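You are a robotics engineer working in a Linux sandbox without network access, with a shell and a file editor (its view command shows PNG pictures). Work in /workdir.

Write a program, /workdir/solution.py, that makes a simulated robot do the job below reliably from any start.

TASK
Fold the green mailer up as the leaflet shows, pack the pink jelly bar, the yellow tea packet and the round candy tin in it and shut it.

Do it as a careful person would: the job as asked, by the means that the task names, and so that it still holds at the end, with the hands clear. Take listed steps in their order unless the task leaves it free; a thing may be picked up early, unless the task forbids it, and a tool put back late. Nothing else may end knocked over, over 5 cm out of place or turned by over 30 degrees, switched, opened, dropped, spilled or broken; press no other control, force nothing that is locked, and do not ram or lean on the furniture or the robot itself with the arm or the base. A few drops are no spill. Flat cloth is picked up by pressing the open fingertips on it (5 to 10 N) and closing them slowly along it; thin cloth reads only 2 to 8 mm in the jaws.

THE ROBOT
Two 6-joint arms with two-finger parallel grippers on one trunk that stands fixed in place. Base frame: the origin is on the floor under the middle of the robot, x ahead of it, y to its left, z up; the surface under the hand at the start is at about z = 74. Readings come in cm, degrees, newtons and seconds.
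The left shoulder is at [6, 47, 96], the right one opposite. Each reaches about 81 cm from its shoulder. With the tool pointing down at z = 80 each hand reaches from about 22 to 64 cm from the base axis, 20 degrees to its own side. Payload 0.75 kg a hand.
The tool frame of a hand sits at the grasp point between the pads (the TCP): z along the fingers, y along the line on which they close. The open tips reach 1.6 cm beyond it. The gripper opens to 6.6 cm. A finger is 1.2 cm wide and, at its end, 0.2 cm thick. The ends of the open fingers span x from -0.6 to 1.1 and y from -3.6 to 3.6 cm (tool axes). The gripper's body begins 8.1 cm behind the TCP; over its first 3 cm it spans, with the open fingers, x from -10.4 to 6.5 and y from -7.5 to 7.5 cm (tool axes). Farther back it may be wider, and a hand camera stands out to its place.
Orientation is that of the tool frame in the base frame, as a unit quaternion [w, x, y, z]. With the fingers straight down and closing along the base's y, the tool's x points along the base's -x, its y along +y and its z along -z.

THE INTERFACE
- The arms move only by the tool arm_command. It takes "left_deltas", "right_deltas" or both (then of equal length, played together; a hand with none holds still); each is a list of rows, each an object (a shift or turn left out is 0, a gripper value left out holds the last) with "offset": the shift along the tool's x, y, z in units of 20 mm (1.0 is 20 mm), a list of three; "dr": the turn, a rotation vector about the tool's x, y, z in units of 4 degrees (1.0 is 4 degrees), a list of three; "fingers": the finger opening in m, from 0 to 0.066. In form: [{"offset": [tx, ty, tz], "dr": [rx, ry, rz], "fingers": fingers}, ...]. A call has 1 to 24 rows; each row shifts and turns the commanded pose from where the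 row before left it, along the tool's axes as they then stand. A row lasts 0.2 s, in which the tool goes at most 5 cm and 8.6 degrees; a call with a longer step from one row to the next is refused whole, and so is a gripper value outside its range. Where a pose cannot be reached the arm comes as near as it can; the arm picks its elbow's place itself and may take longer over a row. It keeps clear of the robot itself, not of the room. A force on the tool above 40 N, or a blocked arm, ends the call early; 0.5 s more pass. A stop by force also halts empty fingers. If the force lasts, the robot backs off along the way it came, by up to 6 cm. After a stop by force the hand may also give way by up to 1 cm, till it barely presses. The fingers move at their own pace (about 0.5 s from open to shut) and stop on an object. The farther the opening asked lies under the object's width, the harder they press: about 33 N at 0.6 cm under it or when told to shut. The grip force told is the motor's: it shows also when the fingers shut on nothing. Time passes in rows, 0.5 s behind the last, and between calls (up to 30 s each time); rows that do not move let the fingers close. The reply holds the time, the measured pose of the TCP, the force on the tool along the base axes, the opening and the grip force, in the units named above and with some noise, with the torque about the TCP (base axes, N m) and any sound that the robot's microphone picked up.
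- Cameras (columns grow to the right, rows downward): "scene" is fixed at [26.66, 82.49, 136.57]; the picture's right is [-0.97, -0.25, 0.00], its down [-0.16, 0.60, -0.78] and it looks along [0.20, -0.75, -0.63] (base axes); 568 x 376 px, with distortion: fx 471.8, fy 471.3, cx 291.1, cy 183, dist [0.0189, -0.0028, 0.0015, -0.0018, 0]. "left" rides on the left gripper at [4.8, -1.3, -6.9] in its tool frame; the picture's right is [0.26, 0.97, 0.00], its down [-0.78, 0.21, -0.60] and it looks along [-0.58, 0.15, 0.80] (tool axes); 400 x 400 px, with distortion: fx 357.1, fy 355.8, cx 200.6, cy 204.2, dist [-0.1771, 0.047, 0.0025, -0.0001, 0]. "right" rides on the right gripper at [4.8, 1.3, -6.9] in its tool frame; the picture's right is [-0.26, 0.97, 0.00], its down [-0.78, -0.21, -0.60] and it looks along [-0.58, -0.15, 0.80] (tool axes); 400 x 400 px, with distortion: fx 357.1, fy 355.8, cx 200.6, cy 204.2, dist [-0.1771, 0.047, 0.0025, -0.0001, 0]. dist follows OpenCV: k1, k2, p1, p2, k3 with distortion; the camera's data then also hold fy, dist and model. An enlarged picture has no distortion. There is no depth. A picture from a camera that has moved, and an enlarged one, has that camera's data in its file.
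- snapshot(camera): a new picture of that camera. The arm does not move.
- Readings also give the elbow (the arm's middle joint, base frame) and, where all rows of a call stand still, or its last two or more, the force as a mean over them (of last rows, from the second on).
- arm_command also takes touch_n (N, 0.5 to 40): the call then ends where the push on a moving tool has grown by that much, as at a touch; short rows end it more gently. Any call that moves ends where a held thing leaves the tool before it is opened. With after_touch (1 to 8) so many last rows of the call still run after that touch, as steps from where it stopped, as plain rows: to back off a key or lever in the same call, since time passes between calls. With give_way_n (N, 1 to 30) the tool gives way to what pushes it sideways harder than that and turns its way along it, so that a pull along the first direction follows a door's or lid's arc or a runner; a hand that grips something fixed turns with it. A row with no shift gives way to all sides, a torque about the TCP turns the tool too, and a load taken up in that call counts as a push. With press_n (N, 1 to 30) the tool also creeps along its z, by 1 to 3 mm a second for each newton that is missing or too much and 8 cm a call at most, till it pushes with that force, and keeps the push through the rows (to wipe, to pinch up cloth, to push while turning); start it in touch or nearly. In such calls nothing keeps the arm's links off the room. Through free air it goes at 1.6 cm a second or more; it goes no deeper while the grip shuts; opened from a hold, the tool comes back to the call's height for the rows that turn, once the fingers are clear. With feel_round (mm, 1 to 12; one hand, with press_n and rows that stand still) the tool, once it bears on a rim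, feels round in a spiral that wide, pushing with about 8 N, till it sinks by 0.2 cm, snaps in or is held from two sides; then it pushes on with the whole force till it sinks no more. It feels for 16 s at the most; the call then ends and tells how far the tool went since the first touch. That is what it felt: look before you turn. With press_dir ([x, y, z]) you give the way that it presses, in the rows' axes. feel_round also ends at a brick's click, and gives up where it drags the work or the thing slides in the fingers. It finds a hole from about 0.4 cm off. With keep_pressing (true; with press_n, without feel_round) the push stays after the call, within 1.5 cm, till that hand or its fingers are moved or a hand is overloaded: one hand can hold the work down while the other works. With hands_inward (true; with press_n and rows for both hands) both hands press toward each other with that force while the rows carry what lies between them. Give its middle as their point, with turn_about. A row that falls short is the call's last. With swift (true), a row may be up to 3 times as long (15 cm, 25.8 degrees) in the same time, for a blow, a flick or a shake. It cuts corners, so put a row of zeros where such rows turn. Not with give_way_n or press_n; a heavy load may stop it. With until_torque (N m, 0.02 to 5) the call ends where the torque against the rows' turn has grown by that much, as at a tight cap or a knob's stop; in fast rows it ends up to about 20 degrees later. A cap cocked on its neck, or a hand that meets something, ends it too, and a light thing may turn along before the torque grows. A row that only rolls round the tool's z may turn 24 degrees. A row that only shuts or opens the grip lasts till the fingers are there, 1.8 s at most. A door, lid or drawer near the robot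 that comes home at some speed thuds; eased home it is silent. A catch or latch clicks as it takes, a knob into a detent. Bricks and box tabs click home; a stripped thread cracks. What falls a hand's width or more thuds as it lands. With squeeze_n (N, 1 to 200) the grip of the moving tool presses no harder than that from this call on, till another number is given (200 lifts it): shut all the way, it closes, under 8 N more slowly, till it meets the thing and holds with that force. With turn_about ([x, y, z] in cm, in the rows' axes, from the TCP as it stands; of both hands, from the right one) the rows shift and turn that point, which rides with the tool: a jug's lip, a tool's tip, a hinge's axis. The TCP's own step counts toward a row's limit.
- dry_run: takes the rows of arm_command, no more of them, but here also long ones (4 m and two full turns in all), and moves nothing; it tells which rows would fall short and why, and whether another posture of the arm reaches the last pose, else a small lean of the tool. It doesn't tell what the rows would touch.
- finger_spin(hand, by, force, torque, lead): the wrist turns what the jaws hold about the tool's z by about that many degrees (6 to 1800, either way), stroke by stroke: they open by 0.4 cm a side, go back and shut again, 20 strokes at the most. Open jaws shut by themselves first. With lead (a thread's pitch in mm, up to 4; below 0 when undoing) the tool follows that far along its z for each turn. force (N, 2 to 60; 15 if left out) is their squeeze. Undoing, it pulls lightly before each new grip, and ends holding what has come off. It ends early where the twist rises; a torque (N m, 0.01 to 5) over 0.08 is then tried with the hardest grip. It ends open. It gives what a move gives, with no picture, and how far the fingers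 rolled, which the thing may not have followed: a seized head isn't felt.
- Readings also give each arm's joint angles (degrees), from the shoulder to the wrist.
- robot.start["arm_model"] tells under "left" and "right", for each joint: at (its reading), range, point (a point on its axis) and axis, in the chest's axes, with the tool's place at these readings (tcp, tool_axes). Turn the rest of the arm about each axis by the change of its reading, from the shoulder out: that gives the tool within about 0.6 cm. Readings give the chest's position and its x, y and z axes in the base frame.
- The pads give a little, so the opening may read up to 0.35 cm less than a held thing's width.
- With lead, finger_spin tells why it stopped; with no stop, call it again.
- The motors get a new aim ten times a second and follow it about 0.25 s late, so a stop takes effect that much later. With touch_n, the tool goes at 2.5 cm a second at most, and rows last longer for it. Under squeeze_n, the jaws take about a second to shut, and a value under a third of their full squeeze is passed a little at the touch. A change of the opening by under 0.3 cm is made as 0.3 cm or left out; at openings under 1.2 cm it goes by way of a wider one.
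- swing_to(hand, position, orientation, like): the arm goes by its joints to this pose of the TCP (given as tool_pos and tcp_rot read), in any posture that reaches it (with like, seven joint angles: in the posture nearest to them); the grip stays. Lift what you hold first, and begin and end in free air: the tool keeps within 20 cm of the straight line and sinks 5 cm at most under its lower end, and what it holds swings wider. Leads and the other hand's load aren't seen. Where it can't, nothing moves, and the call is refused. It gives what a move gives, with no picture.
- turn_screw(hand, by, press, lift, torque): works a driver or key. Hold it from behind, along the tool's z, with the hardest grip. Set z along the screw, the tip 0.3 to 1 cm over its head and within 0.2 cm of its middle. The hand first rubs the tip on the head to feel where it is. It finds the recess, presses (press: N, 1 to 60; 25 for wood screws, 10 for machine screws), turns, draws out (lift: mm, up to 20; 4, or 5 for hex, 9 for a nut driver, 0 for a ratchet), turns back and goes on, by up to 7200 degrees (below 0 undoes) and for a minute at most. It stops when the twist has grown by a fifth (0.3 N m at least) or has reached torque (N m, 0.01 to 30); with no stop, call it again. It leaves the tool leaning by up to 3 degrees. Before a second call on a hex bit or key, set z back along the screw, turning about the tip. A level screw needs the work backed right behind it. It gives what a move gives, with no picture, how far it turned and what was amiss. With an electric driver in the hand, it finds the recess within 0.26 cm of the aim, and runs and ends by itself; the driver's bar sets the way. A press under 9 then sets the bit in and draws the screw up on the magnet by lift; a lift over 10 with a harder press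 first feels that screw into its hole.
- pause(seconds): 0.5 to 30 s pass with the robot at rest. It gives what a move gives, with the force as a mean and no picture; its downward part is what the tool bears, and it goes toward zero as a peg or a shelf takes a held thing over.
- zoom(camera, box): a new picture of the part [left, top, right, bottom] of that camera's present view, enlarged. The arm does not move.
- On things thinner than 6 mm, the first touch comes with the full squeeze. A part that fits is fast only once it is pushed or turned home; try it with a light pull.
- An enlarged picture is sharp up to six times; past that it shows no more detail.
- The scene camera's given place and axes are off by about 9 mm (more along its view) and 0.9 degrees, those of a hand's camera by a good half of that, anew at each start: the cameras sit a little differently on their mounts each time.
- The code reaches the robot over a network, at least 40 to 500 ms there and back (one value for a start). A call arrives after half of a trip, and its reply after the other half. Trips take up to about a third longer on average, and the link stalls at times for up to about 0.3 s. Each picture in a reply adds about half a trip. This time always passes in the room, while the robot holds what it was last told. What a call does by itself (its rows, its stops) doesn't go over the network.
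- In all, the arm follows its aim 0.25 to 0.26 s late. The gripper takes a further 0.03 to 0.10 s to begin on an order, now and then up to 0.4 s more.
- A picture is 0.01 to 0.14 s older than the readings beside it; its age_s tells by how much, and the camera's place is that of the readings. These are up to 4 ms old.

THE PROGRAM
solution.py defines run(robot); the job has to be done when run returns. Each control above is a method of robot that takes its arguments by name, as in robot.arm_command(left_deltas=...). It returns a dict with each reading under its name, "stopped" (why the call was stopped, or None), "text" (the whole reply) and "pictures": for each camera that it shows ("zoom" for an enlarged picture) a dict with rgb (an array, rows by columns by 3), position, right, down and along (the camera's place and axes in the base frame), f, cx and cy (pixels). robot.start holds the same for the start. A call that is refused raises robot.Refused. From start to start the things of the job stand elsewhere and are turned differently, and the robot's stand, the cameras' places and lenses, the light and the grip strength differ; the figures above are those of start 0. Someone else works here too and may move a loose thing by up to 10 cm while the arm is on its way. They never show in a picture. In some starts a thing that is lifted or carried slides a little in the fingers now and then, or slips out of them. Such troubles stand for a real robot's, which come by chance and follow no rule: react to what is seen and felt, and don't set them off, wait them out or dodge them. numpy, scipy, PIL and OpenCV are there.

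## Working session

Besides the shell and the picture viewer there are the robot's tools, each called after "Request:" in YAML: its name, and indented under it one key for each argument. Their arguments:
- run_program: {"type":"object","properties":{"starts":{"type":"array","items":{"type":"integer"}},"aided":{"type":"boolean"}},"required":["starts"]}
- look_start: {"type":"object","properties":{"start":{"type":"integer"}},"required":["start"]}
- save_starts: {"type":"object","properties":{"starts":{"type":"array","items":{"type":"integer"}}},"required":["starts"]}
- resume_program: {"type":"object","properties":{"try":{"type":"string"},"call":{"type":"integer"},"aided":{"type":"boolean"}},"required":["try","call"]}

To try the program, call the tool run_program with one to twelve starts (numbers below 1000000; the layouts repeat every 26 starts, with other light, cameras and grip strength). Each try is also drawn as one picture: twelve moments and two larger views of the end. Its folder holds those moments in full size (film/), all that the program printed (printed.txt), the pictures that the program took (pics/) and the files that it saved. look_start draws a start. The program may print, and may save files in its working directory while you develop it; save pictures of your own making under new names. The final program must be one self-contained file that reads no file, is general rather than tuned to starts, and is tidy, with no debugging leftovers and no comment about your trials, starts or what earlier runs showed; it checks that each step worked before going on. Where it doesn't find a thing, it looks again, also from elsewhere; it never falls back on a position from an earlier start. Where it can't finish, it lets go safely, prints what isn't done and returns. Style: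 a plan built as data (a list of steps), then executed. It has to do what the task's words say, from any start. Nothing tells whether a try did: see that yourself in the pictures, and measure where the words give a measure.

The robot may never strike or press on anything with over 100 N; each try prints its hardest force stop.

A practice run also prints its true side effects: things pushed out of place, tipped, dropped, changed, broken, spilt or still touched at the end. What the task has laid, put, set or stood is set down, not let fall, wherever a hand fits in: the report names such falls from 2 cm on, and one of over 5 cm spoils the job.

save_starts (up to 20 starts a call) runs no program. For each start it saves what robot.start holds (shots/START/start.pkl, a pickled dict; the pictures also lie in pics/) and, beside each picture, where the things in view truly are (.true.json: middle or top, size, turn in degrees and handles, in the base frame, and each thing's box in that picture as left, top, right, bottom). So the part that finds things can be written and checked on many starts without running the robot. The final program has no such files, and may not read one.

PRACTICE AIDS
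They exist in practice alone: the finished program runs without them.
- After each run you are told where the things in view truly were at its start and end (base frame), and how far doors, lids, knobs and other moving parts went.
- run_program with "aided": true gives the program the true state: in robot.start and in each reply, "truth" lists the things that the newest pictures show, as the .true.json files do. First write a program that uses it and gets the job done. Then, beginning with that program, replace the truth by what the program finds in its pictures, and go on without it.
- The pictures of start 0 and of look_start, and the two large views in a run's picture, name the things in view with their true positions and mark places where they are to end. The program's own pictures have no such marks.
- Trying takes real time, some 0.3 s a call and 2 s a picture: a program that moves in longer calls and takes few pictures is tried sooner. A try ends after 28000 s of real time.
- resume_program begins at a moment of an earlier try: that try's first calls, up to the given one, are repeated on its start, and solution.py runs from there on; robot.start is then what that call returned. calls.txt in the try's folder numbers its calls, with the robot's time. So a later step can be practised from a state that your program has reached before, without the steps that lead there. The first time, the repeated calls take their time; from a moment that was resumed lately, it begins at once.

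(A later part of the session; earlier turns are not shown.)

```bash
cd /workdir; cat src/cell.py src/motion.py
```

```text
# A key is one pose of a hand in the mailer's frame: the place of a fingertip (finger -1 or 1; 0 is midway between
# them), the hand's roll and lean, the opening, and the force with which the tip pushes.
POINT, ROLL, LEAN, OPENING, FINGER, PUSH = slice(0, 3), 3, slice(4, 6), 6, 7, slice(8, 11)
OPEN = 6.6


def key(point, roll=0, lean=(0, 0), opening=0, finger=0, push=(0, 0, 0)):
    return np.array([*point, roll, *lean, opening, finger, *push], float)


def moved(k, shift=(0, 0, 0), push=(0, 0, 0), opening=None):
    return key(k[POINT] + shift, k[ROLL], k[LEAN], k[OPENING] if opening is None else opening, k[FINGER], push)


def mirror(k, side):
    return k * [1, side, 1, side, 1, side, 1, side, 1, side, 1]


def key_pose(k):
    R = tool_axes(k[ROLL], k[LEAN])
    return frame(R, k[POINT] - R @ (TIP + [0, k[FINGER] * k[OPENING] / 2, 0]))


def carried(k, T):
    """The key after a rigid motion."""
    axes = T[:3, :3] @ tool_axes(k[ROLL], k[LEAN])
    lean = np.degrees(np.arccos(min(-axes[2, 2], 1))) * unit(1e-9 - axes[:2, 2])
    rest = tool_axes(k[ROLL], lean).T @ axes
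    return key(apply(T, k[POINT]), k[ROLL] - np.degrees(np.arctan2(rest[1, 0], rest[0, 0])), lean,
               k[OPENING], k[FINGER], k[PUSH])


def turned(k, point, turn):
    """The key turned about a point by a rotation vector (degrees)."""
    R = rot(np.radians(turn))
    return carried(k, frame(R, point - R @ point))


def set_on(k, level, force=0):
    """The key raised or lowered till the fingers bear on this level."""
    lowest = apply(key_pose(k), np.vstack(hand_hulls("left", k[OPENING])[:2]))[:, 2].min()
    return moved(k, (0, 0, level - lowest), (0, 0, -force))


def between(a, b, step, turn):
    count = int(max(np.linalg.norm(b[POINT] - a[POINT]) / step, gap(key_pose(a), key_pose(b))[1] / turn,
                    abs(b[ROLL] - a[ROLL]) / turn, abs(b[OPENING] - a[OPENING]) / 1.6,
                    np.abs(b[PUSH] - a[PUSH]).max() / 6)) + 1
    return [a + (b - a) * (k + 1) / count for k in range(count)]


def standing(places):
    """The mailer's frame for a place on the table (x, y, heading), or for each of several."""
    x, y, heading = np.moveaxis(np.asarray(places, float), -1, 0)
    c, s, o = np.cos(np.radians(heading)), np.sin(np.radians(heading)), 0 * x
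    return np.stack([c, -s, o, x, s, c, o, y, o, o, o + 1, o + TABLE_Z, o, o, o, o + 1], axis=-1).reshape(*x.shape, 4, 4)


def side_of(hand):
    return 1 if hand == "left" else -1


def other(hand):
    return HANDS[hand == "left"]


class Cell:
    """Both arms, what is known of the things on the table, and moves among them."""

    HOME = {"left": frame(tool_axes(0), (24, 52, 96)), "right": frame(tool_axes(0), (28, -30, 100))}

    def __init__(self, robot):
        self.robot = robot
        self.arms = Arms(robot)
        self.box = np.eye(4)
        self.folds = dict.fromkeys(NAMES[1:], 0.0)
        self.things = {}
        self.keys = {hand: key((0, 0, 30)) for hand in HANDS}
        self.load = {}
        self.idle = set(HANDS)
        self.staying = set()
        self.holder = None
        self.table_x = self.leaflet_x = self.board = None

    def arm_points(self, hand):
        arm = self.arms[hand]
        elbow, wrist, pose = arm.kin.links(arm.q + arm.offset)
        forearm = np.linspace(wrist, elbow, 12)[:, None] + 4 * np.vstack([np.eye(3), -np.eye(3)])
        return np.vstack([apply(pose, hand_shape(hand, round(arm.opening))[2]), forearm.reshape(-1, 3)])

    def card_points(self):
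        frames = panel_frames(self.folds, self.box)
        return np.vstack([apply(frames[name], points) for name, points in CARD_POINTS.items()])

    def obstacles(self, hand):
        return np.vstack([self.card_points(), self.arm_points(other(hand)), *self.things.values()])

    def clearance(self, hand, pose, opening, cloud):
        planes, corners, _ = hand_shape(hand, round(2 * max(opening, self.arms[hand].width * (hand in self.load))) / 2)
        if hand in self.load:
            planes, corners = planes + [self.load[hand][0]], np.vstack([corners, self.load[hand][1]])
        local = apply(inverse(pose), cloud)
        local = local[(np.abs(local - [-2.5, 0, -9]) < [13, 11, 14]).all(axis=1)]
        x, _, z = apply(pose, corners).T
        gaps = [3.0, z.min() - TABLE_Z, (self.leaflet_x + 0.3 * (z - TABLE_Z) - x).min()]
        if len(local):
            gaps += [(local @ part[:, :3].T + part[:, 3]).max(axis=1).min() for part in planes]
        return min(gaps)

    def route(self, hand, goal, opening):
        """Joint paths through free air from where the hand is to a pose: away, across, and in."""
        arm, cloud = self.arms[hand], self.obstacles(hand)
        ends = [arm.q + arm.offset, arm.kin.solve(goal)]
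        if not arm.allows(ends[1], opening):
            raise Trouble(f"the {hand} hand does not reach")
        openings = [arm.opening, opening]

        def stretch(a, b):
            fine = [arm.kin.pose(a + (b - a) * t) for t in np.linspace(0, 1, 5)]
            count = int(4 * max(max(d / 3.8, t / 7.6) for d, t in map(gap, fine, fine[1:]))) + 1
            return list(np.linspace(a, b, count + 1)[1:])

        def free(a, b, widths, margins):
            count = 2 * len(stretch(a, b))
            for t in np.random.default_rng(0).permutation(count) + 1:
                q = a + (b - a) * t / count
                margin = margins[0] + (margins[1] - margins[0]) * t / count
                if any(not arm.allows(q, w) or self.clearance(hand, arm.kin.pose(q), w, cloud) < margin for w in widths):
                    return False
            return True

        gates = []
        for q, width in zip(ends, openings):
            pose = arm.kin.pose(q)
            near = min(self.clearance(hand, pose, width, cloud) - 0.3, 1.2)
            inward = unit((arm.kin.shoulder - pose[:3, 3]) * [1, 1, 0])
            shifts = [UP * up - pose[:3, 2] * back + inward * pull
                      for up, back, pull in product((0, 2.5, 6, 11, 17), (0, 3, 8), (0, 6))]
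            tries = [(np.linalg.norm(s), arm.kin.solve(frame(pose[:3, :3], pose[:3, 3] + s))) for s in shifts]
            gates.append([(cost, gate) for cost, gate in tries
                          if arm.allows(gate, width) and free(q, gate, [width], (min(near, 0.3), 1.2))])
        pairs = sorted(product(*gates), key=lambda pair: pair[0][0] + pair[1][0])
        for middle in ([], [arm.kin.solve(self.HOME[hand])]):
            for (_, first), (_, last) in pairs:
                stops = [first, *middle, last]
                if all(free(a, b, set(openings), (1.2, 1.2)) for a, b in zip(stops, stops[1:])):
                    away = stretch(ends[0], first) if first is not ends[0] else []
                    across = sum((stretch(a, b) for a, b in zip(stops, stops[1:])), [])
                    path = away + across + stretch(last, ends[1])
                    return [arm.kin.pose(q) for q in path], [openings[0]] * len(away) + [opening]
        raise Trouble(f"the {hand} hand finds no free way")

    def reach(self, hand, pose, opening):
        self.arms.settle(hand)
        path, openings = self.route(hand, pose, opening)
        self.arms.play({hand: path}, {hand: openings}, free=True)

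    def travel(self, hand, k):
        self.idle.discard(hand)
        self.reach(hand, self.box @ key_pose(k), k[OPENING])
        self.keys[hand] = k

    def park(self, hand):
        self.reach(hand, self.HOME[hand], OPEN)
        self.idle.add(hand)

    def make_way(self, hand, poses, *clouds):
        """Park the other hand if it is idle and near any of these poses or points."""
        if other(hand) in self.idle:
            own = np.vstack([*clouds, *(apply(pose, hand_shape(hand, OPEN)[2][::4]) for pose in poses)])
            if KDTree(self.arm_points(other(hand))).query(own, distance_upper_bound=5)[0].min() < 5:
                self.park(other(hand))

    def follow(self, hand, keys, step=1.5, turn=7.5, grip=None, rest=False, **options):
        """Move from the hand's last key through these, pushing as they say."""
        rows = []
        for k in keys:
            rows += between(self.keys[hand], k, step, turn)
            self.keys[hand] = k
        self.arms.play({hand: [self.box @ key_pose(k) for k in rows]},
                       {hand: [k[OPENING] for k in rows] if grip is None else grip},
                       {hand: [(apply(self.box, k[POINT]), self.box[:3, :3] @ k[PUSH]) for k in rows]}, rest, **options)

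    def regrip(self, hand):
        """Note where a gripping hand truly is on the mailer."""
        k = self.keys[hand]
        self.keys[hand] = carried(k, inverse(self.box) @ self.arms[hand].true @ inverse(key_pose(k)))
        return self.keys[hand]

    def play(self, moves):
        for hand, keys, options in moves:
            self.make_way(hand, [self.box @ key_pose(k) for k in keys])
            if options is None:
                self.travel(hand, keys[0])
            else:
                self.follow(hand, keys, **options)

    def body_margin(self, places, points):
        """For each place of the mailer (x, y, heading): how far these points of its frame keep from the robot's body."""
        columns, index = np.unique(places * [1, 0, 1], axis=0, return_inverse=True)
        x = standing(columns)[:, 0] @ np.insert(points, 3, 1, axis=1).T
        return np.maximum(x - 18.4, points[:, 2] - 10.4).min(axis=1)[index.ravel()]

    def margins(self, places, points):
        """Likewise: how far they keep from the leaflet, and from the board with its things."""
        points = np.insert(points[points[:, 2] < points[:, 2].min() + 14], 3, 1, axis=1).T
        boxes, height = standing(places), points[2]
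        u, v = (np.abs(row @ boxes @ points) for row in inverse(self.board)[:2])
        outside = np.maximum(u - BOARD[0] / 2, v - BOARD[1] / 2)
        return np.array([self.leaflet_x + 0.3 * height - boxes[:, 0] @ points,
                         np.minimum(np.maximum(outside, height - 1), np.maximum(outside + 1.5, height - 2.8))]).min(axis=2)

    def card_room(self, places):
        frames = panel_frames(self.folds)
        corners = np.vstack([apply(frames[name], np.insert(PANELS[name][3], 2, 0, axis=1)) for name in NAMES])
        return np.vstack([self.body_margin(places, corners) + 0.9, self.margins(places, corners) + [[1], [-0.5]],
                          places[:, 0] - self.table_x - 3])

    def joint_rooms(self, hand, paths):
        """For each path of tool poses: the room that it has in the arm's reach and in its joints' ranges."""
        arm = self.arms[hand]
        q, spare = arm.kin.solve_all(paths)
        q = np.degrees(q - arm.offset)
        rolls = q[..., [3, 5]]
        flips = (np.abs(np.diff(rolls, axis=1, prepend=rolls[:, :1])) > 150).any(axis=2)
        return np.array([(spare - 1) / 1.5, (68.5 - q[..., 1]) / 2, np.minimum(q[..., 4] - 10, 120 - q[..., 4]) / 3,
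                         (170 - np.abs(rolls).max(axis=2)) * np.sin(np.radians(q[..., 4])) / 2 * ~flips - flips]).min(axis=2)

    def hand_rooms(self, hand, moves, places):
        """For each place of the mailer: the room that this hand's moves have in its joints' ranges and among things.
        A fingertip may push only on the table, and not straight away from the shoulder, where it would dig in."""
        arm, runs = self.arms[hand], []
        for mover, stops, options in moves:
            for k in stops if mover == hand else ():
                runs += [[k]] if options is None or not runs else [runs.pop() + between(last, k, 6, 15)]
                last = k
        if not runs:
            return np.full((1, len(places)), 9.0)
        boxes, keys = standing(places), sum(runs, [])
        joints = np.min([self.joint_rooms(hand, boxes[:, None] @ list(map(key_pose, run))) for run in runs], axis=0)
        poses, shapes = np.array(list(map(key_pose, keys))), [hand_shape(hand, round(k[OPENING])) for k in keys]
        q, _ = arm.kin.solve_all(boxes[joints.min(axis=0).argmax()] @ poses)
        aims = [pose @ inverse(arm.kin.pose(true)) @ arm.kin.pose(true - arm.offset) for pose, true in zip(poses, q)]
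        rooms = [joints, self.body_margin(places, np.vstack([apply(aim, shape[2]) for aim, shape in zip(aims, shapes)])),
                 self.margins(places, np.vstack([apply(pose, shape[1]) for pose, shape in zip(poses, shapes)]))]
        for k in keys:
            if k[PUSH].any():
                tip, push = boxes[:, :2] @ [*k[POINT], 1], boxes[:, :2, :2] @ k[PUSH][:2]
                outward = tip - arm.kin.shoulder[:2]
                digging = np.sum(push * outward, axis=1) / np.linalg.norm(outward, axis=1) / np.linalg.norm(k[PUSH])
                rooms += [tip[:, 0] - self.table_x + 1, 12 * (0.7 - digging)]
        return np.vstack(rooms)

    def way_room(self, places, grips):
        """The room on the way to each of these places for the card and for hands with these keys."""
        ways = np.linspace(self.place(), places, 7, axis=1)
        rooms = [self.card_room(ways[:, 1:-1].reshape(-1, 3))[2:].min(axis=0).reshape(len(places), -1).min(axis=1) + 1.5]
        for hand, k in (grips or {}).items():
            rooms += list(self.joint_rooms(hand, standing(ways) @ key_pose(k)) + 0.7)
        return np.min(rooms, axis=0)

    def room(self, moves, places=None):
        """The least room (cm) that these moves have where the mailer stands, or that they and the card would have
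        at each of these places."""
        where = self.place()[None] if places is None else places
        rooms = np.vstack([self.hand_rooms(hand, moves, where) for hand in HANDS])
        return rooms.min() if places is None else np.vstack([rooms, self.card_room(places)]).min(axis=0)

    def place(self):
        return np.array([*self.box[:2, 3], np.degrees(np.arctan2(self.box[1, 0], self.box[0, 0]))])

    def way_to(self, place):
        """Places on the way there, clear of the robot's body and of the leaflet."""
        places = np.linspace(self.place(), place, int(np.linalg.norm((place - self.place()) / [1.3, 1.3, 4.5])) + 2)
        body, leaflet = np.minimum(self.card_room(places[1:-1])[:2], 0)
        places[1:-1, 0] += np.clip(leaflet - body, -3, 3)
        return places

    def drag(self, place, hands, lift=0.3):
        """Draw the mailer to a place with these hands, which keep their places on it and their pushes."""
        boxes, paths, pushes = [standing(step) for step in self.way_to(place)], {}, {}
        for hand in hands:
            k = self.keys[hand]
            paths[hand] = [box @ key_pose(moved(k, lift * UP)) for box in boxes] + [boxes[-1] @ key_pose(moved(k, -lift / 3 * UP))]
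            tips = np.array([apply(box, k[POINT]) for box in boxes])
            pull = 0.5 * np.linalg.norm(k[PUSH]) * unit(tips[-1] - tips[0] + 1e-6)
            pushes[hand] = [(tip, k[PUSH] + pull) for tip in (*tips, tips[-1])]
        self.make_way(hands[0], paths[hands[0]], apply(boxes[-1] @ inverse(self.box), self.card_points()[::9]))
        self.arms.play(paths, None, pushes)
        self.box = self.arms[hands[0]].true @ inverse(key_pose(self.keys[hands[0]])) if self.holder else boxes[-1]
        self.box = standing(self.place())

    def spot(self, moves, grips=None, headings=range(-50, 61, 10), enough=1.5):
        """The mailer's present place if these moves have enough room there, else a better one near it that hands with
        these keys can draw it to; and the room."""
        here = self.place()
        allowed = min(headings) - 4 < here[2] < max(headings) + 4
        if allowed and self.room(moves) >= enough:
            return here, self.room(moves)
        places = np.array(list(product(np.arange(26, 53, 2.0), np.arange(-6, 31, 3.0), headings)))
        rough = np.minimum(self.room([(hand, keys[-1:], None) for hand, keys, _ in moves], places), self.way_room(places, grips))
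        places = places[rough > min(rough.max(), 2) - 3]
        for _ in range(2):
            places = np.vstack([here, places]) if allowed else places
            effort = np.linalg.norm((places - here) / [1, 1, 4], axis=1)
            rooms = np.minimum(self.room(moves, places), np.where(effort > 0, self.way_room(places, grips), 9))
            order = np.argsort(0.04 * effort + 0.4 * (effort > 0) - np.minimum(rooms, 2.2))
            best = places[order[0]], rooms[order[0]]
            places = (places[order[:4], None] + list(product((-1, 0, 1), (-1.5, 0, 1.5), (-4, 0, 4)))).reshape(-1, 3)
        return best


class Trouble(Exception):
    """A step did not work and cannot be repeated."""


class Stopped(Trouble):
    """A move was cut short."""


def off_body(hand, pose, opening, margin=0.0):
    x, _, z = apply(pose, hand_shape(hand, np.ceil(opening))[2]).T
    return not np.any((x < 17.8 + margin) & (z < 83.8 + margin))


class Arm:
    """Keeps track of one arm's commanded pose and aims past each joint's friction and sag."""

    def __init__(self, hand, start):
        self.hand = hand
        self.kin = Kinematics(hand, start)
        self.trim = np.zeros((2, 6))
        self.way = np.zeros(6)
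        self.offset = np.zeros(6)
        self.read(start)
        self.aim = self.pose.copy()
        self.opening = 6.6
        self.goal = None
        self.unsure = True

    def read(self, reply):
        w, x, y, z = reply[self.hand + "_tcp_rot"]
        self.pose = frame(Rotation.from_quat([x, y, z, w]).as_matrix(), reply[self.hand + "_tool_pos"])
        self.q = self.kin.joints(reply[self.hand + "_joint angles"])
        solved = self.kin.solve(self.pose)
        if solved is not None and np.abs(solved - self.q).max() < np.radians(0.4):
            self.q = (self.q + 2 * solved) / 3
        self.width = reply[self.hand + "_gripper_width"]
        self.grip = reply[self.hand + "_gripper_force"]
        self.force = np.array(reply[self.hand + "_force"])

    def lose(self):
        """After a stop the commanded pose is only roughly known."""
        self.aim, self.goal, self.unsure = self.kin.pose(self.q + self.lead(self.q, 0) / 2), None, True

    @property
    def true(self):
        return self.kin.pose(self.q + self.offset)

    def solve(self, pose):
        q = self.kin.solve(pose)
        return None if q is None else q - self.offset

    def allows(self, q, opening):
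        """Whether the robot takes an aim for these true joint angles: in range and clear of its own body."""
        if q is None or np.any(np.abs(np.degrees(q - self.offset))[[1, 3, 4, 5]] > [69, 170, 120, 170]):
            return False
        return off_body(self.hand, self.kin.pose(q - self.offset), opening, 0.6)

    def lead(self, q, way):
        """How far the command must lie ahead of the joints for them to move this way (0: to rest)."""
        reach = np.hypot(*(self.kin.links(q)[1] - self.kin.shoulder)[:2])
        rising = np.radians([0.2, -0.15, 0.12, 0.2, 0.2, 0.2]) + self.trim[0]
        falling = np.radians([-0.18, -0.1 - 0.044 * reach, -0.7, -0.18, -0.33, -0.22]) + self.trim[1]
        return (rising + falling) / 2 + way * (rising - falling) / 2

    def commands(self, last, path, rest):
        """Commanded poses that make the joints follow a path of joint angles."""
        aims = []
        for q in path:
            step = q - last
            moving = np.abs(step) > np.radians(0.03)
            self.way = np.where(moving, np.sign(step), self.way)
            last = np.where(moving, q, last)
            aims.append(self.kin.pose(q + self.lead(q, self.way)))
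        if rest:
            aims += [aims[-1]] * 2 + [self.kin.pose(path[-1] + self.lead(path[-1], 0.4 * self.way))]
        return aims

    def learn(self, start, goal):
        """After a move through free air: take over part of what the joints have missed."""
        for j in np.flatnonzero(np.abs(self.q - start) > np.radians(0.15)):
            miss = np.clip(goal[j] - self.q[j], -0.006, 0.006)
            self.trim[0 if self.way[j] > 0 else 1, j] += 0.3 * miss
        self.trim = np.clip(self.trim, -0.01, 0.01)

    def row(self, aim, opening):
        shift = self.aim[:3, :3].T @ (aim[:3, 3] - self.aim[:3, 3])
        turn = np.degrees(rotvec(self.aim[:3, :3].T @ aim[:3, :3]))
        self.aim = aim
        return {"offset": (shift / 2).tolist(), "dr": (turn / 4).tolist(), "fingers": float(np.clip(opening, 0, 6.6)) / 100}


class Arms:
    """Plays paths of tool poses, as the motors read them, on one or both arms."""

    def __init__(self, robot):
        self.robot = robot
        self.arm = {hand: Arm(hand, robot.start) for hand in HANDS}
        self.text = ""

    def __getitem__(self, hand):
        return self.arm[hand]

    def take(self, reply):
        for arm in self.arm.values():
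            arm.read(reply)
        self.text += reply["text"]
        return reply

    def swing(self, hand, pose):
        """Go by the joints; this also sets the commanded pose to a known value."""
        x, y, z, w = Rotation.from_matrix(pose[:3, :3]).as_quat()
        arm = self.arm[hand]
        like = np.insert(np.degrees(arm.kin.solve(pose)) * arm.kin.sense, 2, 0.0)
        self.take(self.robot.swing_to(hand=hand, position=pose[:3, 3].tolist(), orientation=[w, x, y, z],
                                      like=like.tolist()))
        arm.aim, arm.goal, arm.unsure = pose.copy(), None, False

    def settle(self, hand):
        """In free air: where the hand is not where it was sent, set its commanded pose anew."""
        arm = self.arm[hand]
        if arm.unsure or arm.goal is not None and np.any(np.array(gap(arm.kin.pose(arm.goal), arm.pose)) > (0.8, 2.5)):
            try:
                self.swing(hand, arm.kin.pose(arm.q + arm.lead(arm.q, 0)))
            except self.robot.Refused:
                arm.unsure = True
            arm.goal = arm.q

    def play(self, paths, openings=None, pushes=None, rest=True, free=False, **options):
        """Each path has one pose a row; openings (cm) are one value or one a row."""
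        count = max(len(path) for path in paths.values())
        aims, grips, joints, before = {}, {}, {}, {}
        for hand, path in paths.items():
            arm = self.arm[hand]
            joints[hand] = [arm.solve(pose) for pose in list(path) + [path[-1]] * (count - len(path))]
            if any(q is None for q in joints[hand]):
                raise Trouble(f"the {hand} hand does not reach")
            for k, (point, force) in enumerate((pushes or {}).get(hand, [])):
                if np.any(force):
                    joints[hand][k] = joints[hand][k] + arm.kin.give(joints[hand][k] + arm.offset, point, force)
            joints[hand][len(path):] = [joints[hand][len(path) - 1]] * (count - len(path))
            before[hand] = arm.q if arm.goal is None else arm.goal
            arm.goal = joints[hand][-1]
            aims[hand] = arm.commands(before[hand], joints[hand], rest)
            grip = list(np.atleast_1d((openings or {}).get(hand, arm.opening)))
            grips[hand] = grip + [grip[-1]] * (len(aims[hand]) - len(grip))
            if not all(off_body(hand, aim, width) for aim, width in zip(aims[hand], grips[hand])):
                arm.goal = None
                raise Trouble(f"the {hand} hand would meet the robot")
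            arm.opening = grip[-1]
        rows = {hand: [] for hand in paths}
        for k in range(len(next(iter(aims.values())))):
            starts = {hand: self.arm[hand].aim for hand in paths}
            parts = int(max(max(d / 4.8, a / 8.3) for d, a in (gap(starts[h], aims[h][k]) for h in paths))) + 1
            for part in range(1, parts + 1):
                for hand in paths:
                    rows[hand].append(self.arm[hand].row(blend(starts[hand], aims[hand][k], part / parts), grips[hand][k]))
        total = len(next(iter(rows.values())))
        for chunk in np.array_split(np.arange(total), (total + 23) // 24):
            deltas = {hand + "_deltas": [rows[hand][k] for k in chunk] for hand in paths}
            reply = self.take(self.robot.arm_command(**deltas, **options))
            if reply["stopped"] or "out of reach" in reply["text"]:
                slipped = "left the tool" in (reply["stopped"] or "")
                for hand in paths if slipped else HANDS:
                    self.arm[hand].lose()
                if slipped:
                    return reply
                raise Stopped(reply["stopped"] or "a hand fell short")
        if free:
            for hand in paths:
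                self.arm[hand].learn(before[hand], joints[hand][-1])
        return reply


def line(A, B, step=3.0, turn=7.0):
    """Poses from A (left out) to B, at most step cm and turn degrees apart."""
    distance, angle = gap(A, B)
    count = int(max(distance / step, angle / turn)) + 1
    return [blend(A, B, (k + 1) / count) for k in range(count)]


def tool_axes(roll, lean=(0, 0)):
    """Fingers down with the hand's camera looking along the bearing roll (degrees); lean then moves
    the wrist over by so many degrees toward x and y."""
    return rot(np.radians([-lean[1], lean[0], 0])) @ rz(np.radians(roll)) @ np.diag([-1.0, 1.0, -1.0])
```

```bash
cd /workdir; cat src/look.py; cat src/model.py | sed -n 1,159p
```

```text
# Ways to look at a point, the best first: bearing, elevation and distance.
FROM_SIDE = {"left": [(-70, 48, 41), (-55, 52, 40), (-85, 56, 38), (-40, 60, 38), (-60, 70, 38), (-60, 42, 47)],
             "right": [(80, 48, 41), (65, 50, 42), (75, 42, 47), (95, 55, 38), (50, 58, 38), (60, 70, 38)]}
FROM_ELSEWHERE = {hand: ways[2:] + ways[:2] for hand, ways in FROM_SIDE.items()}
FROM_AFAR = {hand: [(bearing, 55, 52) for bearing, _, _ in ways] + ways for hand, ways in FROM_SIDE.items()}
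FROM_ABOVE = [(bearing, elevation, distance) for elevation, distance in ((80, 42), (80, 35), (70, 38), (62, 40))
              for bearing in (30, 60, 0, 90)]


class Lookout(Cell):
    """A cell that finds things with the hands' cameras."""

    DIVIDE = 8.0

    def __init__(self, robot):
        super().__init__(robot)
        self.errors = {hand: np.zeros(12) for hand in HANDS}
        self.fingers = {}
        self.casts = {}
        self.fixed = {}
        self.packed = []

    def shot(self, hand):
        """A picture by the hand's camera, placed as well as the arm is known."""
        view = View(self.robot.snapshot(camera=hand)["pictures"][hand])
        view.hand, view.joints, view.mount = hand, self.arms[hand].q, inverse(self.arms[hand].pose) @ view.stated
        return self.placed(view)

    def placed(self, view):
        view.pose = camera_pose(self.arms[view.hand], view, self.errors[view.hand])
        if view.hand in self.fingers:
            view.hidden, view.cast = view.hidden | (self.fingers[view.hand] < 4), self.casts[view.hand]
        return view

    def tour(self, hand, count):
        """Poses on the hand's own side that see the flat blank, with joints as different as can be."""
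        arm = self.arms[hand]
        poses = np.array([aimed(hand, apply(self.box, (*target, 0)), *way) for target, *way in product(
            ((-2, 4 * side_of(hand)), (10, 0)), range(0, 360, 20), (45, 60, 80), (28, 40), (-100, -50, 0, 50, 100))])
        q, spare = arm.kin.solve_all(poses)
        x, y, z = (poses[:, :3, :3] @ hand_shape(hand, OPEN)[1].T + poses[:, :3, 3:]).transpose(1, 0, 2)
        rooms = [spare - 2, (z - 85).min(axis=1), (self.leaflet_x - 4 + 0.3 * (z - TABLE_Z) - x).min(axis=1),
                 (side_of(hand) * (y - self.DIVIDE) - 4).min(axis=1), x.min(axis=1) - 8, np.degrees(q[:, 4]) - 20,
                 (np.radians([65, 120, 115, 150]) - np.abs(q[:, [1, 3, 4, 5]])).min(axis=1)]
        fit = np.flatnonzero(np.min(rooms, axis=0) > 0)
        spread = q[fit] * [2, 2, 2, 1, 1.5, 0.7]
        chosen = [np.argmin(np.linalg.norm(spread - spread.mean(axis=0), axis=1))]
        while len(chosen) < count:
            chosen.append(np.argmax(np.linalg.norm(spread[:, None] - spread[chosen], axis=2).min(axis=1)))
        return poses[sorted(fit[chosen], key=lambda k: q[k, 5] + q[k, 3])]

    def calibrate(self):
        """Look at the flat blank from many poses to learn how each arm and its camera truly stand."""
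        views = []
        for poses in zip(*(self.tour(hand, 11) for hand in HANDS)):
            for hand, pose in zip(HANDS, poses):
                with suppress(Trouble):
                    self.reach(hand, pose, OPEN)
                    views.append(self.shot(hand))
        self.learn(views)
        return views

    def learn(self, views):
        for hand in HANDS:
            own = [view for view in views if view.hand == hand]
            if len(own) < 6:
                raise Trouble(f"the {hand} camera has too few views")
            self.fingers[hand] = find_fingers(own)
            self.casts[hand] = np.median([view.find_cast() for view in own], axis=0)
            self.errors[hand][6:] = find_mount(own[0], self.fingers[hand])
        sights = [(view, *sight) for view in views if (sight := sight_on_blank(self.placed(view), self.place()))]
        if len(sights) < 0.6 * len(views):
            raise Trouble("the flat mailer is not seen well")
        errors, place, misfit = fit_arms(self.arms, sights, self.fingers, self.errors, self.place())
        if np.percentile(misfit, 85) > 4:
            raise Trouble("the pictures of the flat mailer disagree")
        self.errors, self.box = errors, standing(place)
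        for hand in HANDS:
            self.arms[hand].offset = errors[hand][:6]
        for view in views:
            self.placed(view)

    def turn_to(self, hand, target, ways):
        """Bring a hand's camera to look at a point in the first of these ways that is free."""
        arm = self.arms[hand]
        for way in ways:
            pose = aimed(hand, target, *way)
            if arm.opening == OPEN and np.all(np.array(gap(arm.true, pose)) < (4, 3)):
                break
            if arm.allows(arm.kin.solve(pose), OPEN):
                with suppress(Trouble):
                    self.make_way(hand, [pose])
                    self.reach(hand, pose, OPEN)
                    break
        else:
            raise Trouble(f"the {hand} hand finds no place to look from")
        self.idle.add(hand)

    def sight(self, view):
        """The view's evidence, without what the other arm or the packed things may hide."""
        arm = self.arms[other(view.hand)]
        hulls = [apply(arm.true, hull) for hull in hand_hulls(arm.hand, arm.width)]
        forearm = self.arm_points(arm.hand)[-72:]
        hulls += [forearm[k:k + 18] for k in range(0, 60, 12)] + [np.vstack([forearm[:6], hulls[3]])]
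        if self.packed:
            hulls.append(apply(self.box, cuboid((-4, 4.6), (-5.5, 5.5), (1, 3))))
        return Sight(view, view.covered(hulls, 3), self.leaflet_x)

    def estimate(self, views, expected):
        """Take the mailer's place and folds from these views; gives the misfit (cm2)."""
        before, after = (np.r_[self.place(), 0, 0, list(folds.values())] for folds in (self.folds, self.folds | expected))
        likely = np.linspace(after, before, 1 + min(2, int(np.abs(after - before).max() / 12)))
        state, misfit = fit_mailer(list(map(self.sight, views)), likely, expected, self.fixed)
        if misfit < 160:
            self.box = standing(state[:3])
        if misfit < 25 and np.linalg.norm(state[:2] - before[:2]) < 3:
            self.folds = dict(zip(FOLDS, state[5:])) | self.fixed
        return misfit

    def views_of_mailer(self, ways):
        seeing = []
        for hand in sorted(set(HANDS) - self.staying, key=lambda hand: (hand in self.idle, hand)):
            with suppress(Trouble):
                self.turn_to(hand, self.card_points().mean(axis=0), ways[hand])
                seeing.append(hand)
        return [self.shot(hand) for hand in seeing]

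    def look(self, expected=None):
        """See with the free hands where the mailer stands and how it is folded, given some folds that are expected
        to have changed. Where it has moved far or isn't seen well, look again, then from elsewhere."""
        before, misfit = self.box, np.inf
        for ways in (FROM_SIDE, FROM_ELSEWHERE, FROM_AFAR):
            last, views = self.box, self.views_of_mailer(ways)
            if views:
                misfit = self.estimate(views, expected or {})
                if misfit < 12 and gap(last, self.box)[0] < 3:
                    break
        for hand in self.staying:
            self.keys[hand] = carried(self.keys[hand], inverse(self.box) @ before)
        if misfit >= 25:
            raise Trouble("the mailer is not seen well")
        if self.staying - set(self.load) and gap(before, self.box)[0] > 3:
            raise Trouble("the mailer has moved from under the hand")


# The mailer's frame: origin on the table under the middle of its floor, x toward the lid, y to the left.
CARD = 0.3


def mirrored(half):
    return half + [(x, -y) for x, y in reversed(half)]


def mailer_panels():
    """name -> (parent, a point of the crease, the direction away from it, outline) in the flat blank."""
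    notch = [(-10.87 + np.cos(a), np.sin(a)) for a in np.linspace(np.pi / 2, 0.2, 5)]
    corner = [(23.6 + 2.2 * np.cos(a), 4.5 + 2.2 * np.sin(a)) for a in np.linspace(0, np.pi / 2, 6)]
    ear = [(5.4, 8.0), (10.6, 8.0), (10.45, 10.2), (9.0, 12.55), (5.8, 12.55), (5.4, 12.1)]
    wing = [(11.15, 7.2), (20.0, 7.2), (18.3, 11.85), (15.2, 11.85), (13.6, 10.85), (12.3, 9.7), (11.5, 8.5)]
    panels = {
        "floor": (None, (0, 0), (0, 0), mirrored([(5.15, 8.33), (-5.15, 8.33)])),
        "front": ("floor", (-5.15, 0), (-1, 0), mirrored([(-5.15, 8.0), (-10.87, 8.0)] + notch)),
        "back": ("floor", (5.15, 0), (1, 0), mirrored([(10.95, 8.0), (5.15, 8.0)])),
        "lid": ("back", (10.95, 0), (1, 0), mirrored([(20.8, 7.2), (10.95, 7.2)])),
        "flap": ("lid", (20.8, 0), (1, 0), mirrored(corner + [(20.8, 6.7)])),
    }
    for side, s in (("left", 1), ("right", -1)):
        for name, parent, crease, outline in (
                ("front ear", "front", 8.0, [(-x, y) for x, y in ear]),
                ("back ear", "back", 8.0, ear),
                ("wing", "lid", 7.2, wing),
                ("outer", "floor", 8.33, [(-5.2, 8.33), (5.2, 8.33), (5.2, 14.13), (-5.2, 14.13)]),
                ("top", side + " outer", 14.13, [(-4.8, 14.13), (4.8, 14.13), (4.8, 14.79), (-4.8, 14.79)]),
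                ("inner", side + " top", 14.79, [(-4.8, 14.79), (4.8, 14.79), (4.5, 20.44), (-4.5, 20.44)])):
            panels[f"{side} {name}"] = (parent, (0, s * crease), (0, s), [(x, s * y) for x, y in outline])
    return panels


PANELS = mailer_panels()
NAMES = list(PANELS)
SLOTS = [[(x, s * y) for x, y in ((-1.1, 7.44), (1.1, 7.44), (1.1, 7.92), (-1.1, 7.92))] for s in (1, -1)]
GRID, GRID_ORIGIN = 40, np.array([-12.0, -22.0])


def panel_chart():
    """The flat blank as a raster of panel numbers (-1: no card)."""
    chart = np.full((44 * GRID, 40 * GRID), -1, np.int16)
    shapes = [(PANELS[name][3], k) for k, name in enumerate(NAMES)] + [(slot, -1) for slot in SLOTS]
    for outline, number in shapes:
        cv2.fillPoly(chart, [np.round((np.array(outline) - GRID_ORIGIN) * GRID).astype(np.int32)], number)
    return chart


CHART = panel_chart()


def panel_at(xy):
    x, y = (np.clip((xy[..., k] - GRID_ORIGIN[k]) * GRID + 0.5, 0, CHART.shape[1 - k] - 1).astype(int) for k in (0, 1))
    return CHART[y, x]


def edge_samples(spacing=0.35):
    """Points on the panels' outlines: panel number, place, outward direction, and whether the card is cut there."""
    found = []
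    for outline, number in [(PANELS[name][3], k) for k, name in enumerate(NAMES)] + [(slot, 0) for slot in SLOTS]:
        corners = np.array(outline)
        for a, b in zip(corners, np.roll(corners, -1, axis=0)):
            count = int(round(np.linalg.norm(b - a) / spacing))
            for k in range(count):
                point, normal = a + (b - a) * (k + 0.5) / count, unit([b[1] - a[1], a[0] - b[0]])
                for outward in (normal, -normal):
                    beyond = panel_at(point + 0.07 * outward)
                    if panel_at(point - 0.07 * outward) == number != beyond:
                        found.append([number, *point, *outward, beyond < 0, k % 2])
    found = np.array(found)
    return found[:, 0].astype(int), found[:, 1:3], found[:, 3:5], found[:, 5] > 0, found[:, 6] > 0


EDGE_PANEL, EDGE_POINT, EDGE_OUT, EDGE_CUT, EDGE_ODD = edge_samples()
CORNERS = np.array([[*corner, CARD / 2, 1] for name in NAMES for corner in PANELS[name][3]])
CORNER_PANEL = np.array([k for k, name in enumerate(NAMES) for _ in PANELS[name][3]])


def panel_frames(folds, base=np.eye(4)):
    """For each panel, the transform from the flat blank to its place with these folds (degrees)."""
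    frames = {"floor": base}
    for name, (parent, crease, away, _) in PANELS.items():
        if parent:
            R = rot(np.array([away[1], -away[0], 0.0]) * np.radians(folds.get(name, 0.0)))
            pivot = np.array([*crease, CARD / 2])
            frames[name] = frames[parent] @ frame(R, pivot - R @ pivot)
    return frames


def cast(frames, origin, rays):
    """For each ray: how far (in ray lengths) it goes before it meets card, and whether that is a green face."""
    T = np.array([frames[name] for name in NAMES])
    eye, way = np.einsum("pij,pi->pj", T[:, :3, :3], origin - T[:, :3, 3]), rays @ T[:, :3, :3]
    levels = np.where(eye[:, 2] > CARD / 2, *np.linspace((CARD, 0), (0, CARD), 4).T[..., None])
    t = (levels - eye[:, 2])[..., None] / np.where(np.abs(way[..., 2]) < 1e-6, 1e-6, way[..., 2])
    hit = (t > 0) & (panel_at(eye[:, None, :2] + t[..., None] * way[..., :2]) == np.arange(len(T))[:, None])
    depth = np.where(hit, t, np.inf).min(axis=1)
    return depth.min(axis=0), np.isfinite(depth[0]) & (depth.argmin(axis=0) == 0)


def cuboid(x, y, z):
    return np.array([[a, b, c] for a in x for b in y for c in z], float)


ITEMS = {"jelly bar": (8.0, 3.4, 1.8), "tea packet": (6.6, 4.4, 1.8), "candy tin": (5.0, 5.0, 1.8)}
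BOARD = (12.0, 25.0, 0.9)


def block(size):
    return cuboid(*np.outer(size[:2], (-0.5, 0.5)), (0, size[2]))


def slab(size):
    """Points on the top of a block."""
    return cuboid(*(np.linspace(-side / 2, side / 2, int(side / 0.7) + 2) for side in size[:2]), size[2:])


TIP = np.array([0.25, 0.0, 1.7])


def hand_hulls(hand, opening):
    """The gripper as convex parts (corner points in the tool's frame)."""
    half = opening / 2
    sections = [(TIP[2], (-0.35, 0.85), (0.0, 0.2)), (-3.6, (-2.3, 2.0), (0.4, 2.45)), (-5.3, (-2.9, 2.6), (0.55, 2.55)),
                (-7.0, (-1.9, 1.9), (0.6, 2.55))]
    finger = np.vstack([cuboid(x, (half + y[0], half + y[1]), [z]) for z, x, y in sections])
    side = -1.4 if hand == "left" else 1.4
    return [finger, finger * [1, -1, 1], cuboid((-2, 2), (-7.5, 7.5), (-6.9, -9.5)),
            cuboid((-3.6, 3.3), (-3, 3), (-8.3, -20)), cuboid((2, 6.5), (side - 1.2, side + 1.2), (-6.5, -8.8)),
            np.vstack([cuboid([x], (-2.2, 2.2), [z]) for x, z in ((-10.2, -8.1), (-11.7, -10.6), (-7.5, -13), (-3.6, -12.5), (-6.3, -10))])]


def hull_planes(points):
    return np.unique(ConvexHull(points).equations.round(4), axis=0)


def wire(points, spacing=1.0):
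    """Points along the edges of a convex body."""
    edges = {tuple(sorted(pair)) for face in ConvexHull(points).simplices for pair in combinations(face, 2)}
    return np.vstack([np.linspace(points[a], points[b], int(np.linalg.norm(points[a] - points[b]) / spacing) + 2)
                      for a, b in edges])


@lru_cache(None)
def hand_shape(hand, opening):
    """The gripper's parts as planes, its corners, and points on its edges."""
    hulls = hand_hulls(hand, opening)
    return [hull_planes(hull) for hull in hulls], np.vstack(hulls), np.vstack([wire(hull, 1.5) for hull in hulls])


def card_points(spacing=0.8):
    grid = np.stack(np.meshgrid(np.arange(-11, 26, spacing), np.arange(-21, 21, spacing)), axis=-1).reshape(-1, 2)
    flat = np.vstack([grid, (EDGE_POINT - 0.1 * EDGE_OUT)[EDGE_CUT][::2]])
    return {name: np.insert(flat[panel_at(flat) == k], 2, CARD / 2, axis=1) for k, name in enumerate(NAMES)}


CARD_POINTS = card_points()
```

```bash
cd /workdir; cat src/dev.py | cut -c1-200; cat d.sh s.sh
```

```text
import glob, pickle, sys, time, traceback
LOG = []
LOCAL = False


class Spy:
    """Development only: records every call."""
    def __init__(self, robot):
        self.r = robot
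        self.start = robot.start
        self.Refused = robot.Refused
        self.last = self.newest = robot.start
        self.n = 0
        self.shots = {}

    def __getattr__(self, name):
        def call(**kw):
            r = getattr(self.r, name)(**kw)
            self.n += 1; self.newest = r
            if name != 'dry_run': self.last = {**self.last, **r}
            if LOCAL: return r
            if name == 'snapshot':
                self.shots[kw['camera']] = {**self.last, 'pictures': r['pictures']}
            with open('text.txt', 'a') as f: print('---', self.n, name, {k: (len(v) if k.endswith('deltas') else v) for k, v in kw.items()}, r.get('stopped'), '\n' + r['text'], file=f)
            return r
        return call


def truth_box(truth):
    th = {t['name']: t for t in truth}
    m = th['green mailer']
    a = np.radians(m['yaw'] + 90)
    return frame(rz(a), [m['centre'][0], m['centre'][1], TABLE_Z])


def angles(truth):
    found = {t['name'][13:]: t['now'] for t in truth if 'now' in t}
    th = {t['name'][13:]: t for t in truth if 'pivot' in t}
    m = [t for t in truth if t['name'] == 'green mailer']
    if m and m[0]['tilt'] < 2:
        B = inverse(truth_box(truth))
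        for wall, e, kids in (('back wall', 1, ('lid', 'left back ear', 'right back ear')), ('front wall', -1, ('left front ear', 'right front ear'))):
            P = [apply(B, th[k]['pivot']) for k in kids if k in th]
            if wall not in found and P:
                found[wall] = float(np.mean([np.degrees(np.arctan2(p[2] - 0.15, e * p[0] - 5.15)) for p in P]))
    return found


def say(*a):
    with open('log.txt', 'a') as f:
        print(*a, file=f)


def detail(*a):
    if LOCAL: return say(*a)
    with open('detail.txt', 'a') as f:
        print(*a, file=f)


def fine_box(truth):
    P = []; Q = []
    ref = {'back wall': (5.15, 0), 'front wall': (-5.15, 0)}
    for n, s in (('left', 1), ('right', -1)):
        ref.update({n + ' outer wall': (0, s * 8.33)})
    for t in truth:
        if t['name'][13:] in ref: P.append(ref[t['name'][13:]]); Q.append(t['pivot'][:2])
    if len(P) < 3:
        return truth_box(truth)
    P = np.array(P); Q = np.array(Q); p = P - P.mean(0); q = Q - Q.mean(0)
    a = np.arctan2((p[:, 0] * q[:, 1] - p[:, 1] * q[:, 0]).sum(), (p * q).sum())
    return frame(rz(a), [*(Q.mean(0) - rz(a)[:2, :2] @ P.mean(0)), 74])


def brief(truth):
    m = [t for t in truth if t['name'] == 'green mailer']
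    s = ' '.join(''.join(w[0] for w in k.split()) + f'={v:.0f}' for k, v in sorted(angles(truth).items()) if abs(v) >= 1)
    return (f"{m[0]['centre']} {m[0]['yaw']} t{m[0]['tilt']} " if m else '') + s


def zoom_at(robot, cam, p, size):
    d = np.array(p) - cam['position']; z = d @ cam['along']
    u = cam['cx'] + cam['f'] * d @ cam['right'] / z; v = cam['cy'] + cam['f'] * d @ cam['down'] / z
    w = size / 2 * cam['f'] / z
    return robot.zoom(camera='scene', box=[int(max(u - w, 0)), int(max(v - w * .66, 0)), int(min(u + w, 568)), int(min(v + w * .66, 376))])


TRUTHNAME = {'front wall': 'front', 'back wall': 'back', 'lid': 'lid', 'flap': 'flap', 'tuck flap': 'flap'}
for s_ in ('left', 'right'):
    TRUTHNAME.update({s_ + ' front ear': s_ + ' front ear', s_ + ' back ear': s_ + ' back ear', s_ + ' lid wing': s_ + ' wing', s_ + ' outer wall': s_ + ' outer', s_ + ' wall top': s_ + ' top', s_ + '


ITEMNAME = {'jelly bar': 'pink jelly bar', 'tea packet': 'yellow tea packet', 'candy tin': 'round candy tin'}


class Lab(Packer):
    """Development only: logs, records looks, may use the true state, and saves its state for resuming."""
    MODE = 'truth'
    SKIP = ('robot', 'arms')

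    def __init__(self, robot, resume=None):
        np.set_printoptions(precision=2, suppress=True, linewidth=200)
        super().__init__(Spy(robot))
        self.number, self.shift, self.t0 = 0, np.eye(4), time.process_time()
        self.aided = 'truth' in robot.start
        if resume:
            saved = [pickle.load(open(f, 'rb')) for f in glob.glob(f'/workdir/runs/{resume}*/state*.pkl')]
            state, arms, self.robot.n = min(saved, key=lambda e: abs(e[0]['clock'] - robot.start['time']) + 10 * np.linalg.norm(e[1]['left']['pose'][:3, 3] - robot.start['left_tool_pos']))
            self.__dict__.update({k: v for k, v in state.items() if k not in ('t0', 'aided')})
            for h in HANDS: self.arms[h].__dict__.update({k: v for k, v in arms[h].items()})
            self.arms.take({**robot.start, 'text': ''}) if 'left_tool_pos' in robot.start else None
        else:
            self.cam = {k: v for k, v in robot.start['pictures']['scene'].items() if k != 'rgb'}
        if not LOCAL: pickle.dump(robot.start, open('start.pkl', 'wb'))

    def save(self):
        if LOCAL: return
        if 'left_tool_pos' not in self.robot.newest: self.arms.take(self.robot.pause(seconds=0.5))
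        self.clock = self.robot.last['time']
        state = {k: v for k, v in self.__dict__.items() if k not in self.SKIP}
        pickle.dump((state, {h: {k: v for k, v in self.arms[h].__dict__.items() if k != 'kin'} for h in HANDS}, self.robot.n), open(f'state{self.number}.pkl', 'wb'))

    def truth(self):
        """The true state of all that the hands' newest pictures and an enlarged scene picture show."""
        found = {t['name']: t for r in self.robot.shots.values() if r['time'] == self.robot.last['time'] for t in r.get('truth', [])}
        if not LOCAL: found.update({t['name']: t for t in zoom_at(self.robot, self.cam, self.card_points().mean(axis=0), 46).get('truth', [])})
        else: found = {t['name']: t for t in self.robot.last['truth']}
        return list(found.values())

    def explore(self):
        if not LOCAL:
            super().explore()
            if self.aided:
                self.robot.snapshot(camera='scene'); self.shift = self.box @ inverse(fine_box(self.robot.last['truth']))
                say('miss', self.box[:2, 3] - fine_box(self.robot.last['truth'])[:2, 3], np.degrees(rotvec(self.shift[:3, :3])[2]).round(1))
            say('found', self.place(), self.table_x, self.leaflet_x, self.board[:2, 3], *(np.degrees(self.arms[h].offset).round(1) for h in HANDS))
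            return
        t = self.robot.last['truth']; self.box = fine_box(t); b = [x for x in t if 'board' in x['name']][0]
        for h in HANDS: self.arms.settle(h)
        x = self.card_points()[:, 0]
        self.board, self.table_x, self.leaflet_x = standing((*b['centre'][:2], b['yaw'])), min(x.min(), 20), max(59, x.max())
        self.things['board'] = apply(self.board, slab(BOARD))

    def shot(self, hand):
        if LOCAL: return None
        view = super().shot(hand); view.raw = self.robot.shots[hand]
        return view

    def estimate(self, views, expected):
        prior = self.box, dict(self.folds)
        t = self.truth() if self.aided else []
        if not LOCAL:
            with open('looks.pkl', 'ab') as f:
                pickle.dump(dict(n=self.robot.n, number=self.number, raws={v.hand: v.raw for v in views}, box=prior[0], folds=prior[1], parts=list(expected), expected=expected, fixed=dict(self.fixed),
                                 staying=set(self.staying), holder=self.holder, by_side=self.by_side, keys=dict(self.keys)), f)
        true = {TRUTHNAME[k]: v for k, v in angles(t).items()}
        if self.MODE == 'truth':
            self.box = self.shift @ fine_box(t); self.folds.update(expected | true)
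            d = inverse(prior[0]) @ self.box
            detail(self.robot.n, 'LOOK', 'moved', d[:2, 3], round(np.degrees(np.arctan2(d[1, 0], d[0, 0])), 1), brief(t))
            return 0
        misfit = super().estimate(views, expected)
        miss = ''
        if any(x['name'] == 'green mailer' for x in t):
            d = inverse(self.shift @ fine_box(t)) @ self.box
            miss = f"miss {d[:2, 3]} {np.degrees(np.arctan2(d[1, 0], d[0, 0])):.1f} true " + short({k: v or 3 for k, v in true.items() if abs(self.folds[k] - v) > 3})
        detail(self.robot.n, 'LOOK', ''.join(v.hand[0] for v in views), f'm{misfit:.0f}', self.place().round(1), short({k: v for k, v in self.folds.items() if k not in self.fixed}), miss)
        return misfit

    def note(self, view, name, near, span):
        t = [t for t in self.robot.last.get('truth', []) if t['name'] == ITEMNAME[name]]
        if LOCAL:
            self.items[name] = frame(rz(np.radians(t[0]['yaw'])), (*t[0]['centre'][:2], t[0]['centre'][2] - 0.9)); self.things[name] = apply(self.items[name], slab(ITEMS[name]))
            return True
        found = super().note(view, name, near, span)
        with open('items.pkl', 'ab') as f: pickle.dump((self.robot.n, name, near, span, view.raw, t), f)
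        P = self.items.get(name)
        detail(self.robot.n, 'ITEM', name, found and (P[:3, 3], round(np.degrees(np.arctan2(P[1, 0], P[0, 0])))), [(x['centre'], x['yaw']) for x in t])
        return found

    def seen_inside(self, name, level):
        if LOCAL: return True
        seen = super().seen_inside(name, level)
        t = [t for t in self.robot.last.get('truth', []) if t['name'] == ITEMNAME[name]]
        with open('inside.pkl', 'ab') as f: pickle.dump((self.robot.n, name, level, self.box, self.robot.shots['right'], t), f)
        B = inverse(self.box) @ self.shift
        (detail if seen else say)(self.robot.n, 'INSIDE', name, seen, [(apply(B, x['centre']), round(x['yaw'] - self.place()[2]), x.get('tilt')) for x in t])
        return seen

    def log(self, h, tag=''):
        r = self.robot.last
        w = self.arms[h].width / 2; T = inverse(self.box) @ self.arms[h].true; f = self.keys[h][FINGER] if h in self.keys else 0
        detail(self.robot.n, r['time'], tag, h[0], apply(T, TIP + [0, f * w, 0]), f'w{2*w:.2f}/{r[h + "_gripper_force"]:.0f}', np.round(self.box[:3, :3].T @ self.arms[h].force).astype(int), brief(r.ge
        if LOCAL: self.robot.r.snap(f'{self.robot.n} {tag}')

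    def follow(self, hand, keys, *a, **kw):
        try: super().follow(hand, keys, *a, **kw)
        except Stopped as e: self.log(hand, 'STOP ' + str(e)); detail(self.robot.last['text'][-400:]); raise
        self.log(hand, 'go')

    def travel(self, hand, k):
        super().travel(hand, k); self.log(hand, 'to')

    def reach(self, hand, pose, opening):
        try: super().reach(hand, pose, opening)
        except Trouble as e: detail(self.robot.n, 'REACH', hand, pose[:3, 3], repr(e)); raise
        if self.robot.last.get('touch'): detail('TOUCH on the way', hand, self.robot.last['touch'])

    def park(self, hand):
        super().park(hand); detail(self.robot.n, 'park', hand)

    def slide(self, place):
        detail('slide', self.place(), '->', place); super().slide(place)

    def drag(self, place, *a):
        detail('drag', self.place(), '->', place); super().drag(place, *a); self.log(a[0][0], 'dragged')

    def why(self, p, moves, limit):
        tight = lambda rows, names: [f'{n}{v[0]:.1f}' for n, v in zip(names.split(), rows) if v[0] < limit]
        return ','.join([h[0] + '.' + n for h in HANDS for n in dict.fromkeys(tight(self.hand_rooms(h, moves, p[None]), 'reach j2 pitch roll body leaflet board' + ' edge dig' * 99))] + ['c.' + n for n

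    def spot(self, moves, *a):
        p, room = super().spot(moves, *a)
        if room < 1: detail('spot', p, f'{room:.1f}', self.why(p, moves, 1))
        return p, room

    def let_all_go(self):
        e = sys.exc_info()[1]
        say('  !', self.robot.n, repr(e)[:150], [f.name for f in traceback.extract_tb(e.__traceback__)[1:4]]); detail('TROUBLE', repr(e))
        super().let_all_go()


def short(folds):
    return ' '.join(''.join(w[0] for w in k.split()) + 'l' * (k == 'flap') + f'={v:.0f}' for k, v in folds.items() if abs(v) >= 3)


def develop(robot, resume=None, first=0, last=99, mode='vision', prepare=None):
    Lab.MODE = 'truth' if LOCAL else mode
    c = Lab(robot, resume)
    if prepare: prepare(c)
    try:
        for c.number in range(c.number if resume else first, min(last + 1, len(PLAN))):
            words, *step = PLAN[c.number]; step[0] = getattr(Lab, step[0].__name__)
            c.save(); detail('==', c.number, words); n = c.robot.n
            amiss = carry_out(c, *step)
            say(c.number, f'[{n}]', words[:28], 'FAILED' if amiss else f'x{c.attempt + 1}', f"t={c.robot.last['time']:.0f} cpu={time.process_time() - c.t0:.0f}", c.place().round().astype(int), short({
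            if amiss: break
        else:
            c.number += 1; c.save()
        if last >= len(PLAN) - 1 or amiss:
            for h in HANDS:
                with suppress(Trouble): c.park(h)
        if not LOCAL: say('end', brief(c.truth()) if c.aided else short(c.folds))
    except Exception:
        say(traceback.format_exc()[-900:])
    return c
#!/bin/bash
# d.sh RUN step [first last lines] [width]
sed -n "/^== $2 /,/^== $(($2+1)) /p" /workdir/runs/$1/detail.txt | grep -v -E '^(left|right)_|^chest|^ *$|^time|^stop|^picture|^==' | sed 's/\[\([0-9]*\)\.[0-9], \([0-9-]*\)\.[0-9], 74..\] \(-*[0-9]*\)\.0 /@\1,\2,\3 /; s/stopped in row \([0-9]*\).*no\(t\|\) [^w]*\(\[[^]]*\] \(w\|\[\)\)/row \1 \3/; s/^\([0-9]*\) [0-9.]* /\1 /' | /workdir/c.sh ${5:-150} | sed -n "${3:-1},${4:-200}p"
#!/bin/bash
# s.sh RUN [width]: troubles and retries of each start
for d in /workdir/runs/$1*; do echo "## ${d##*/} $(grep -c '^[0-9]' $d/log.txt) steps $(grep '^[0-9]' $d/log.txt | tail -1 | grep -o 't=.*cpu=[0-9]*')"; grep -v -E '^(miss|found|end)| x1 ' $d/log.txt | sed "s/Stopped('stopped in row \([0-9]*\) (\(.\)[a-z]* hand): the force on the tool passed.*n[o]* \[/40N \2 row \1 [/; s/Trouble(//; s/'//g; s/ t=.*cpu=[0-9]*//; s/the //g; s/, play, follow//; s/\[verify, verify\]//; s/  */ /g" | cut -c1-${2:-130}; done
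```

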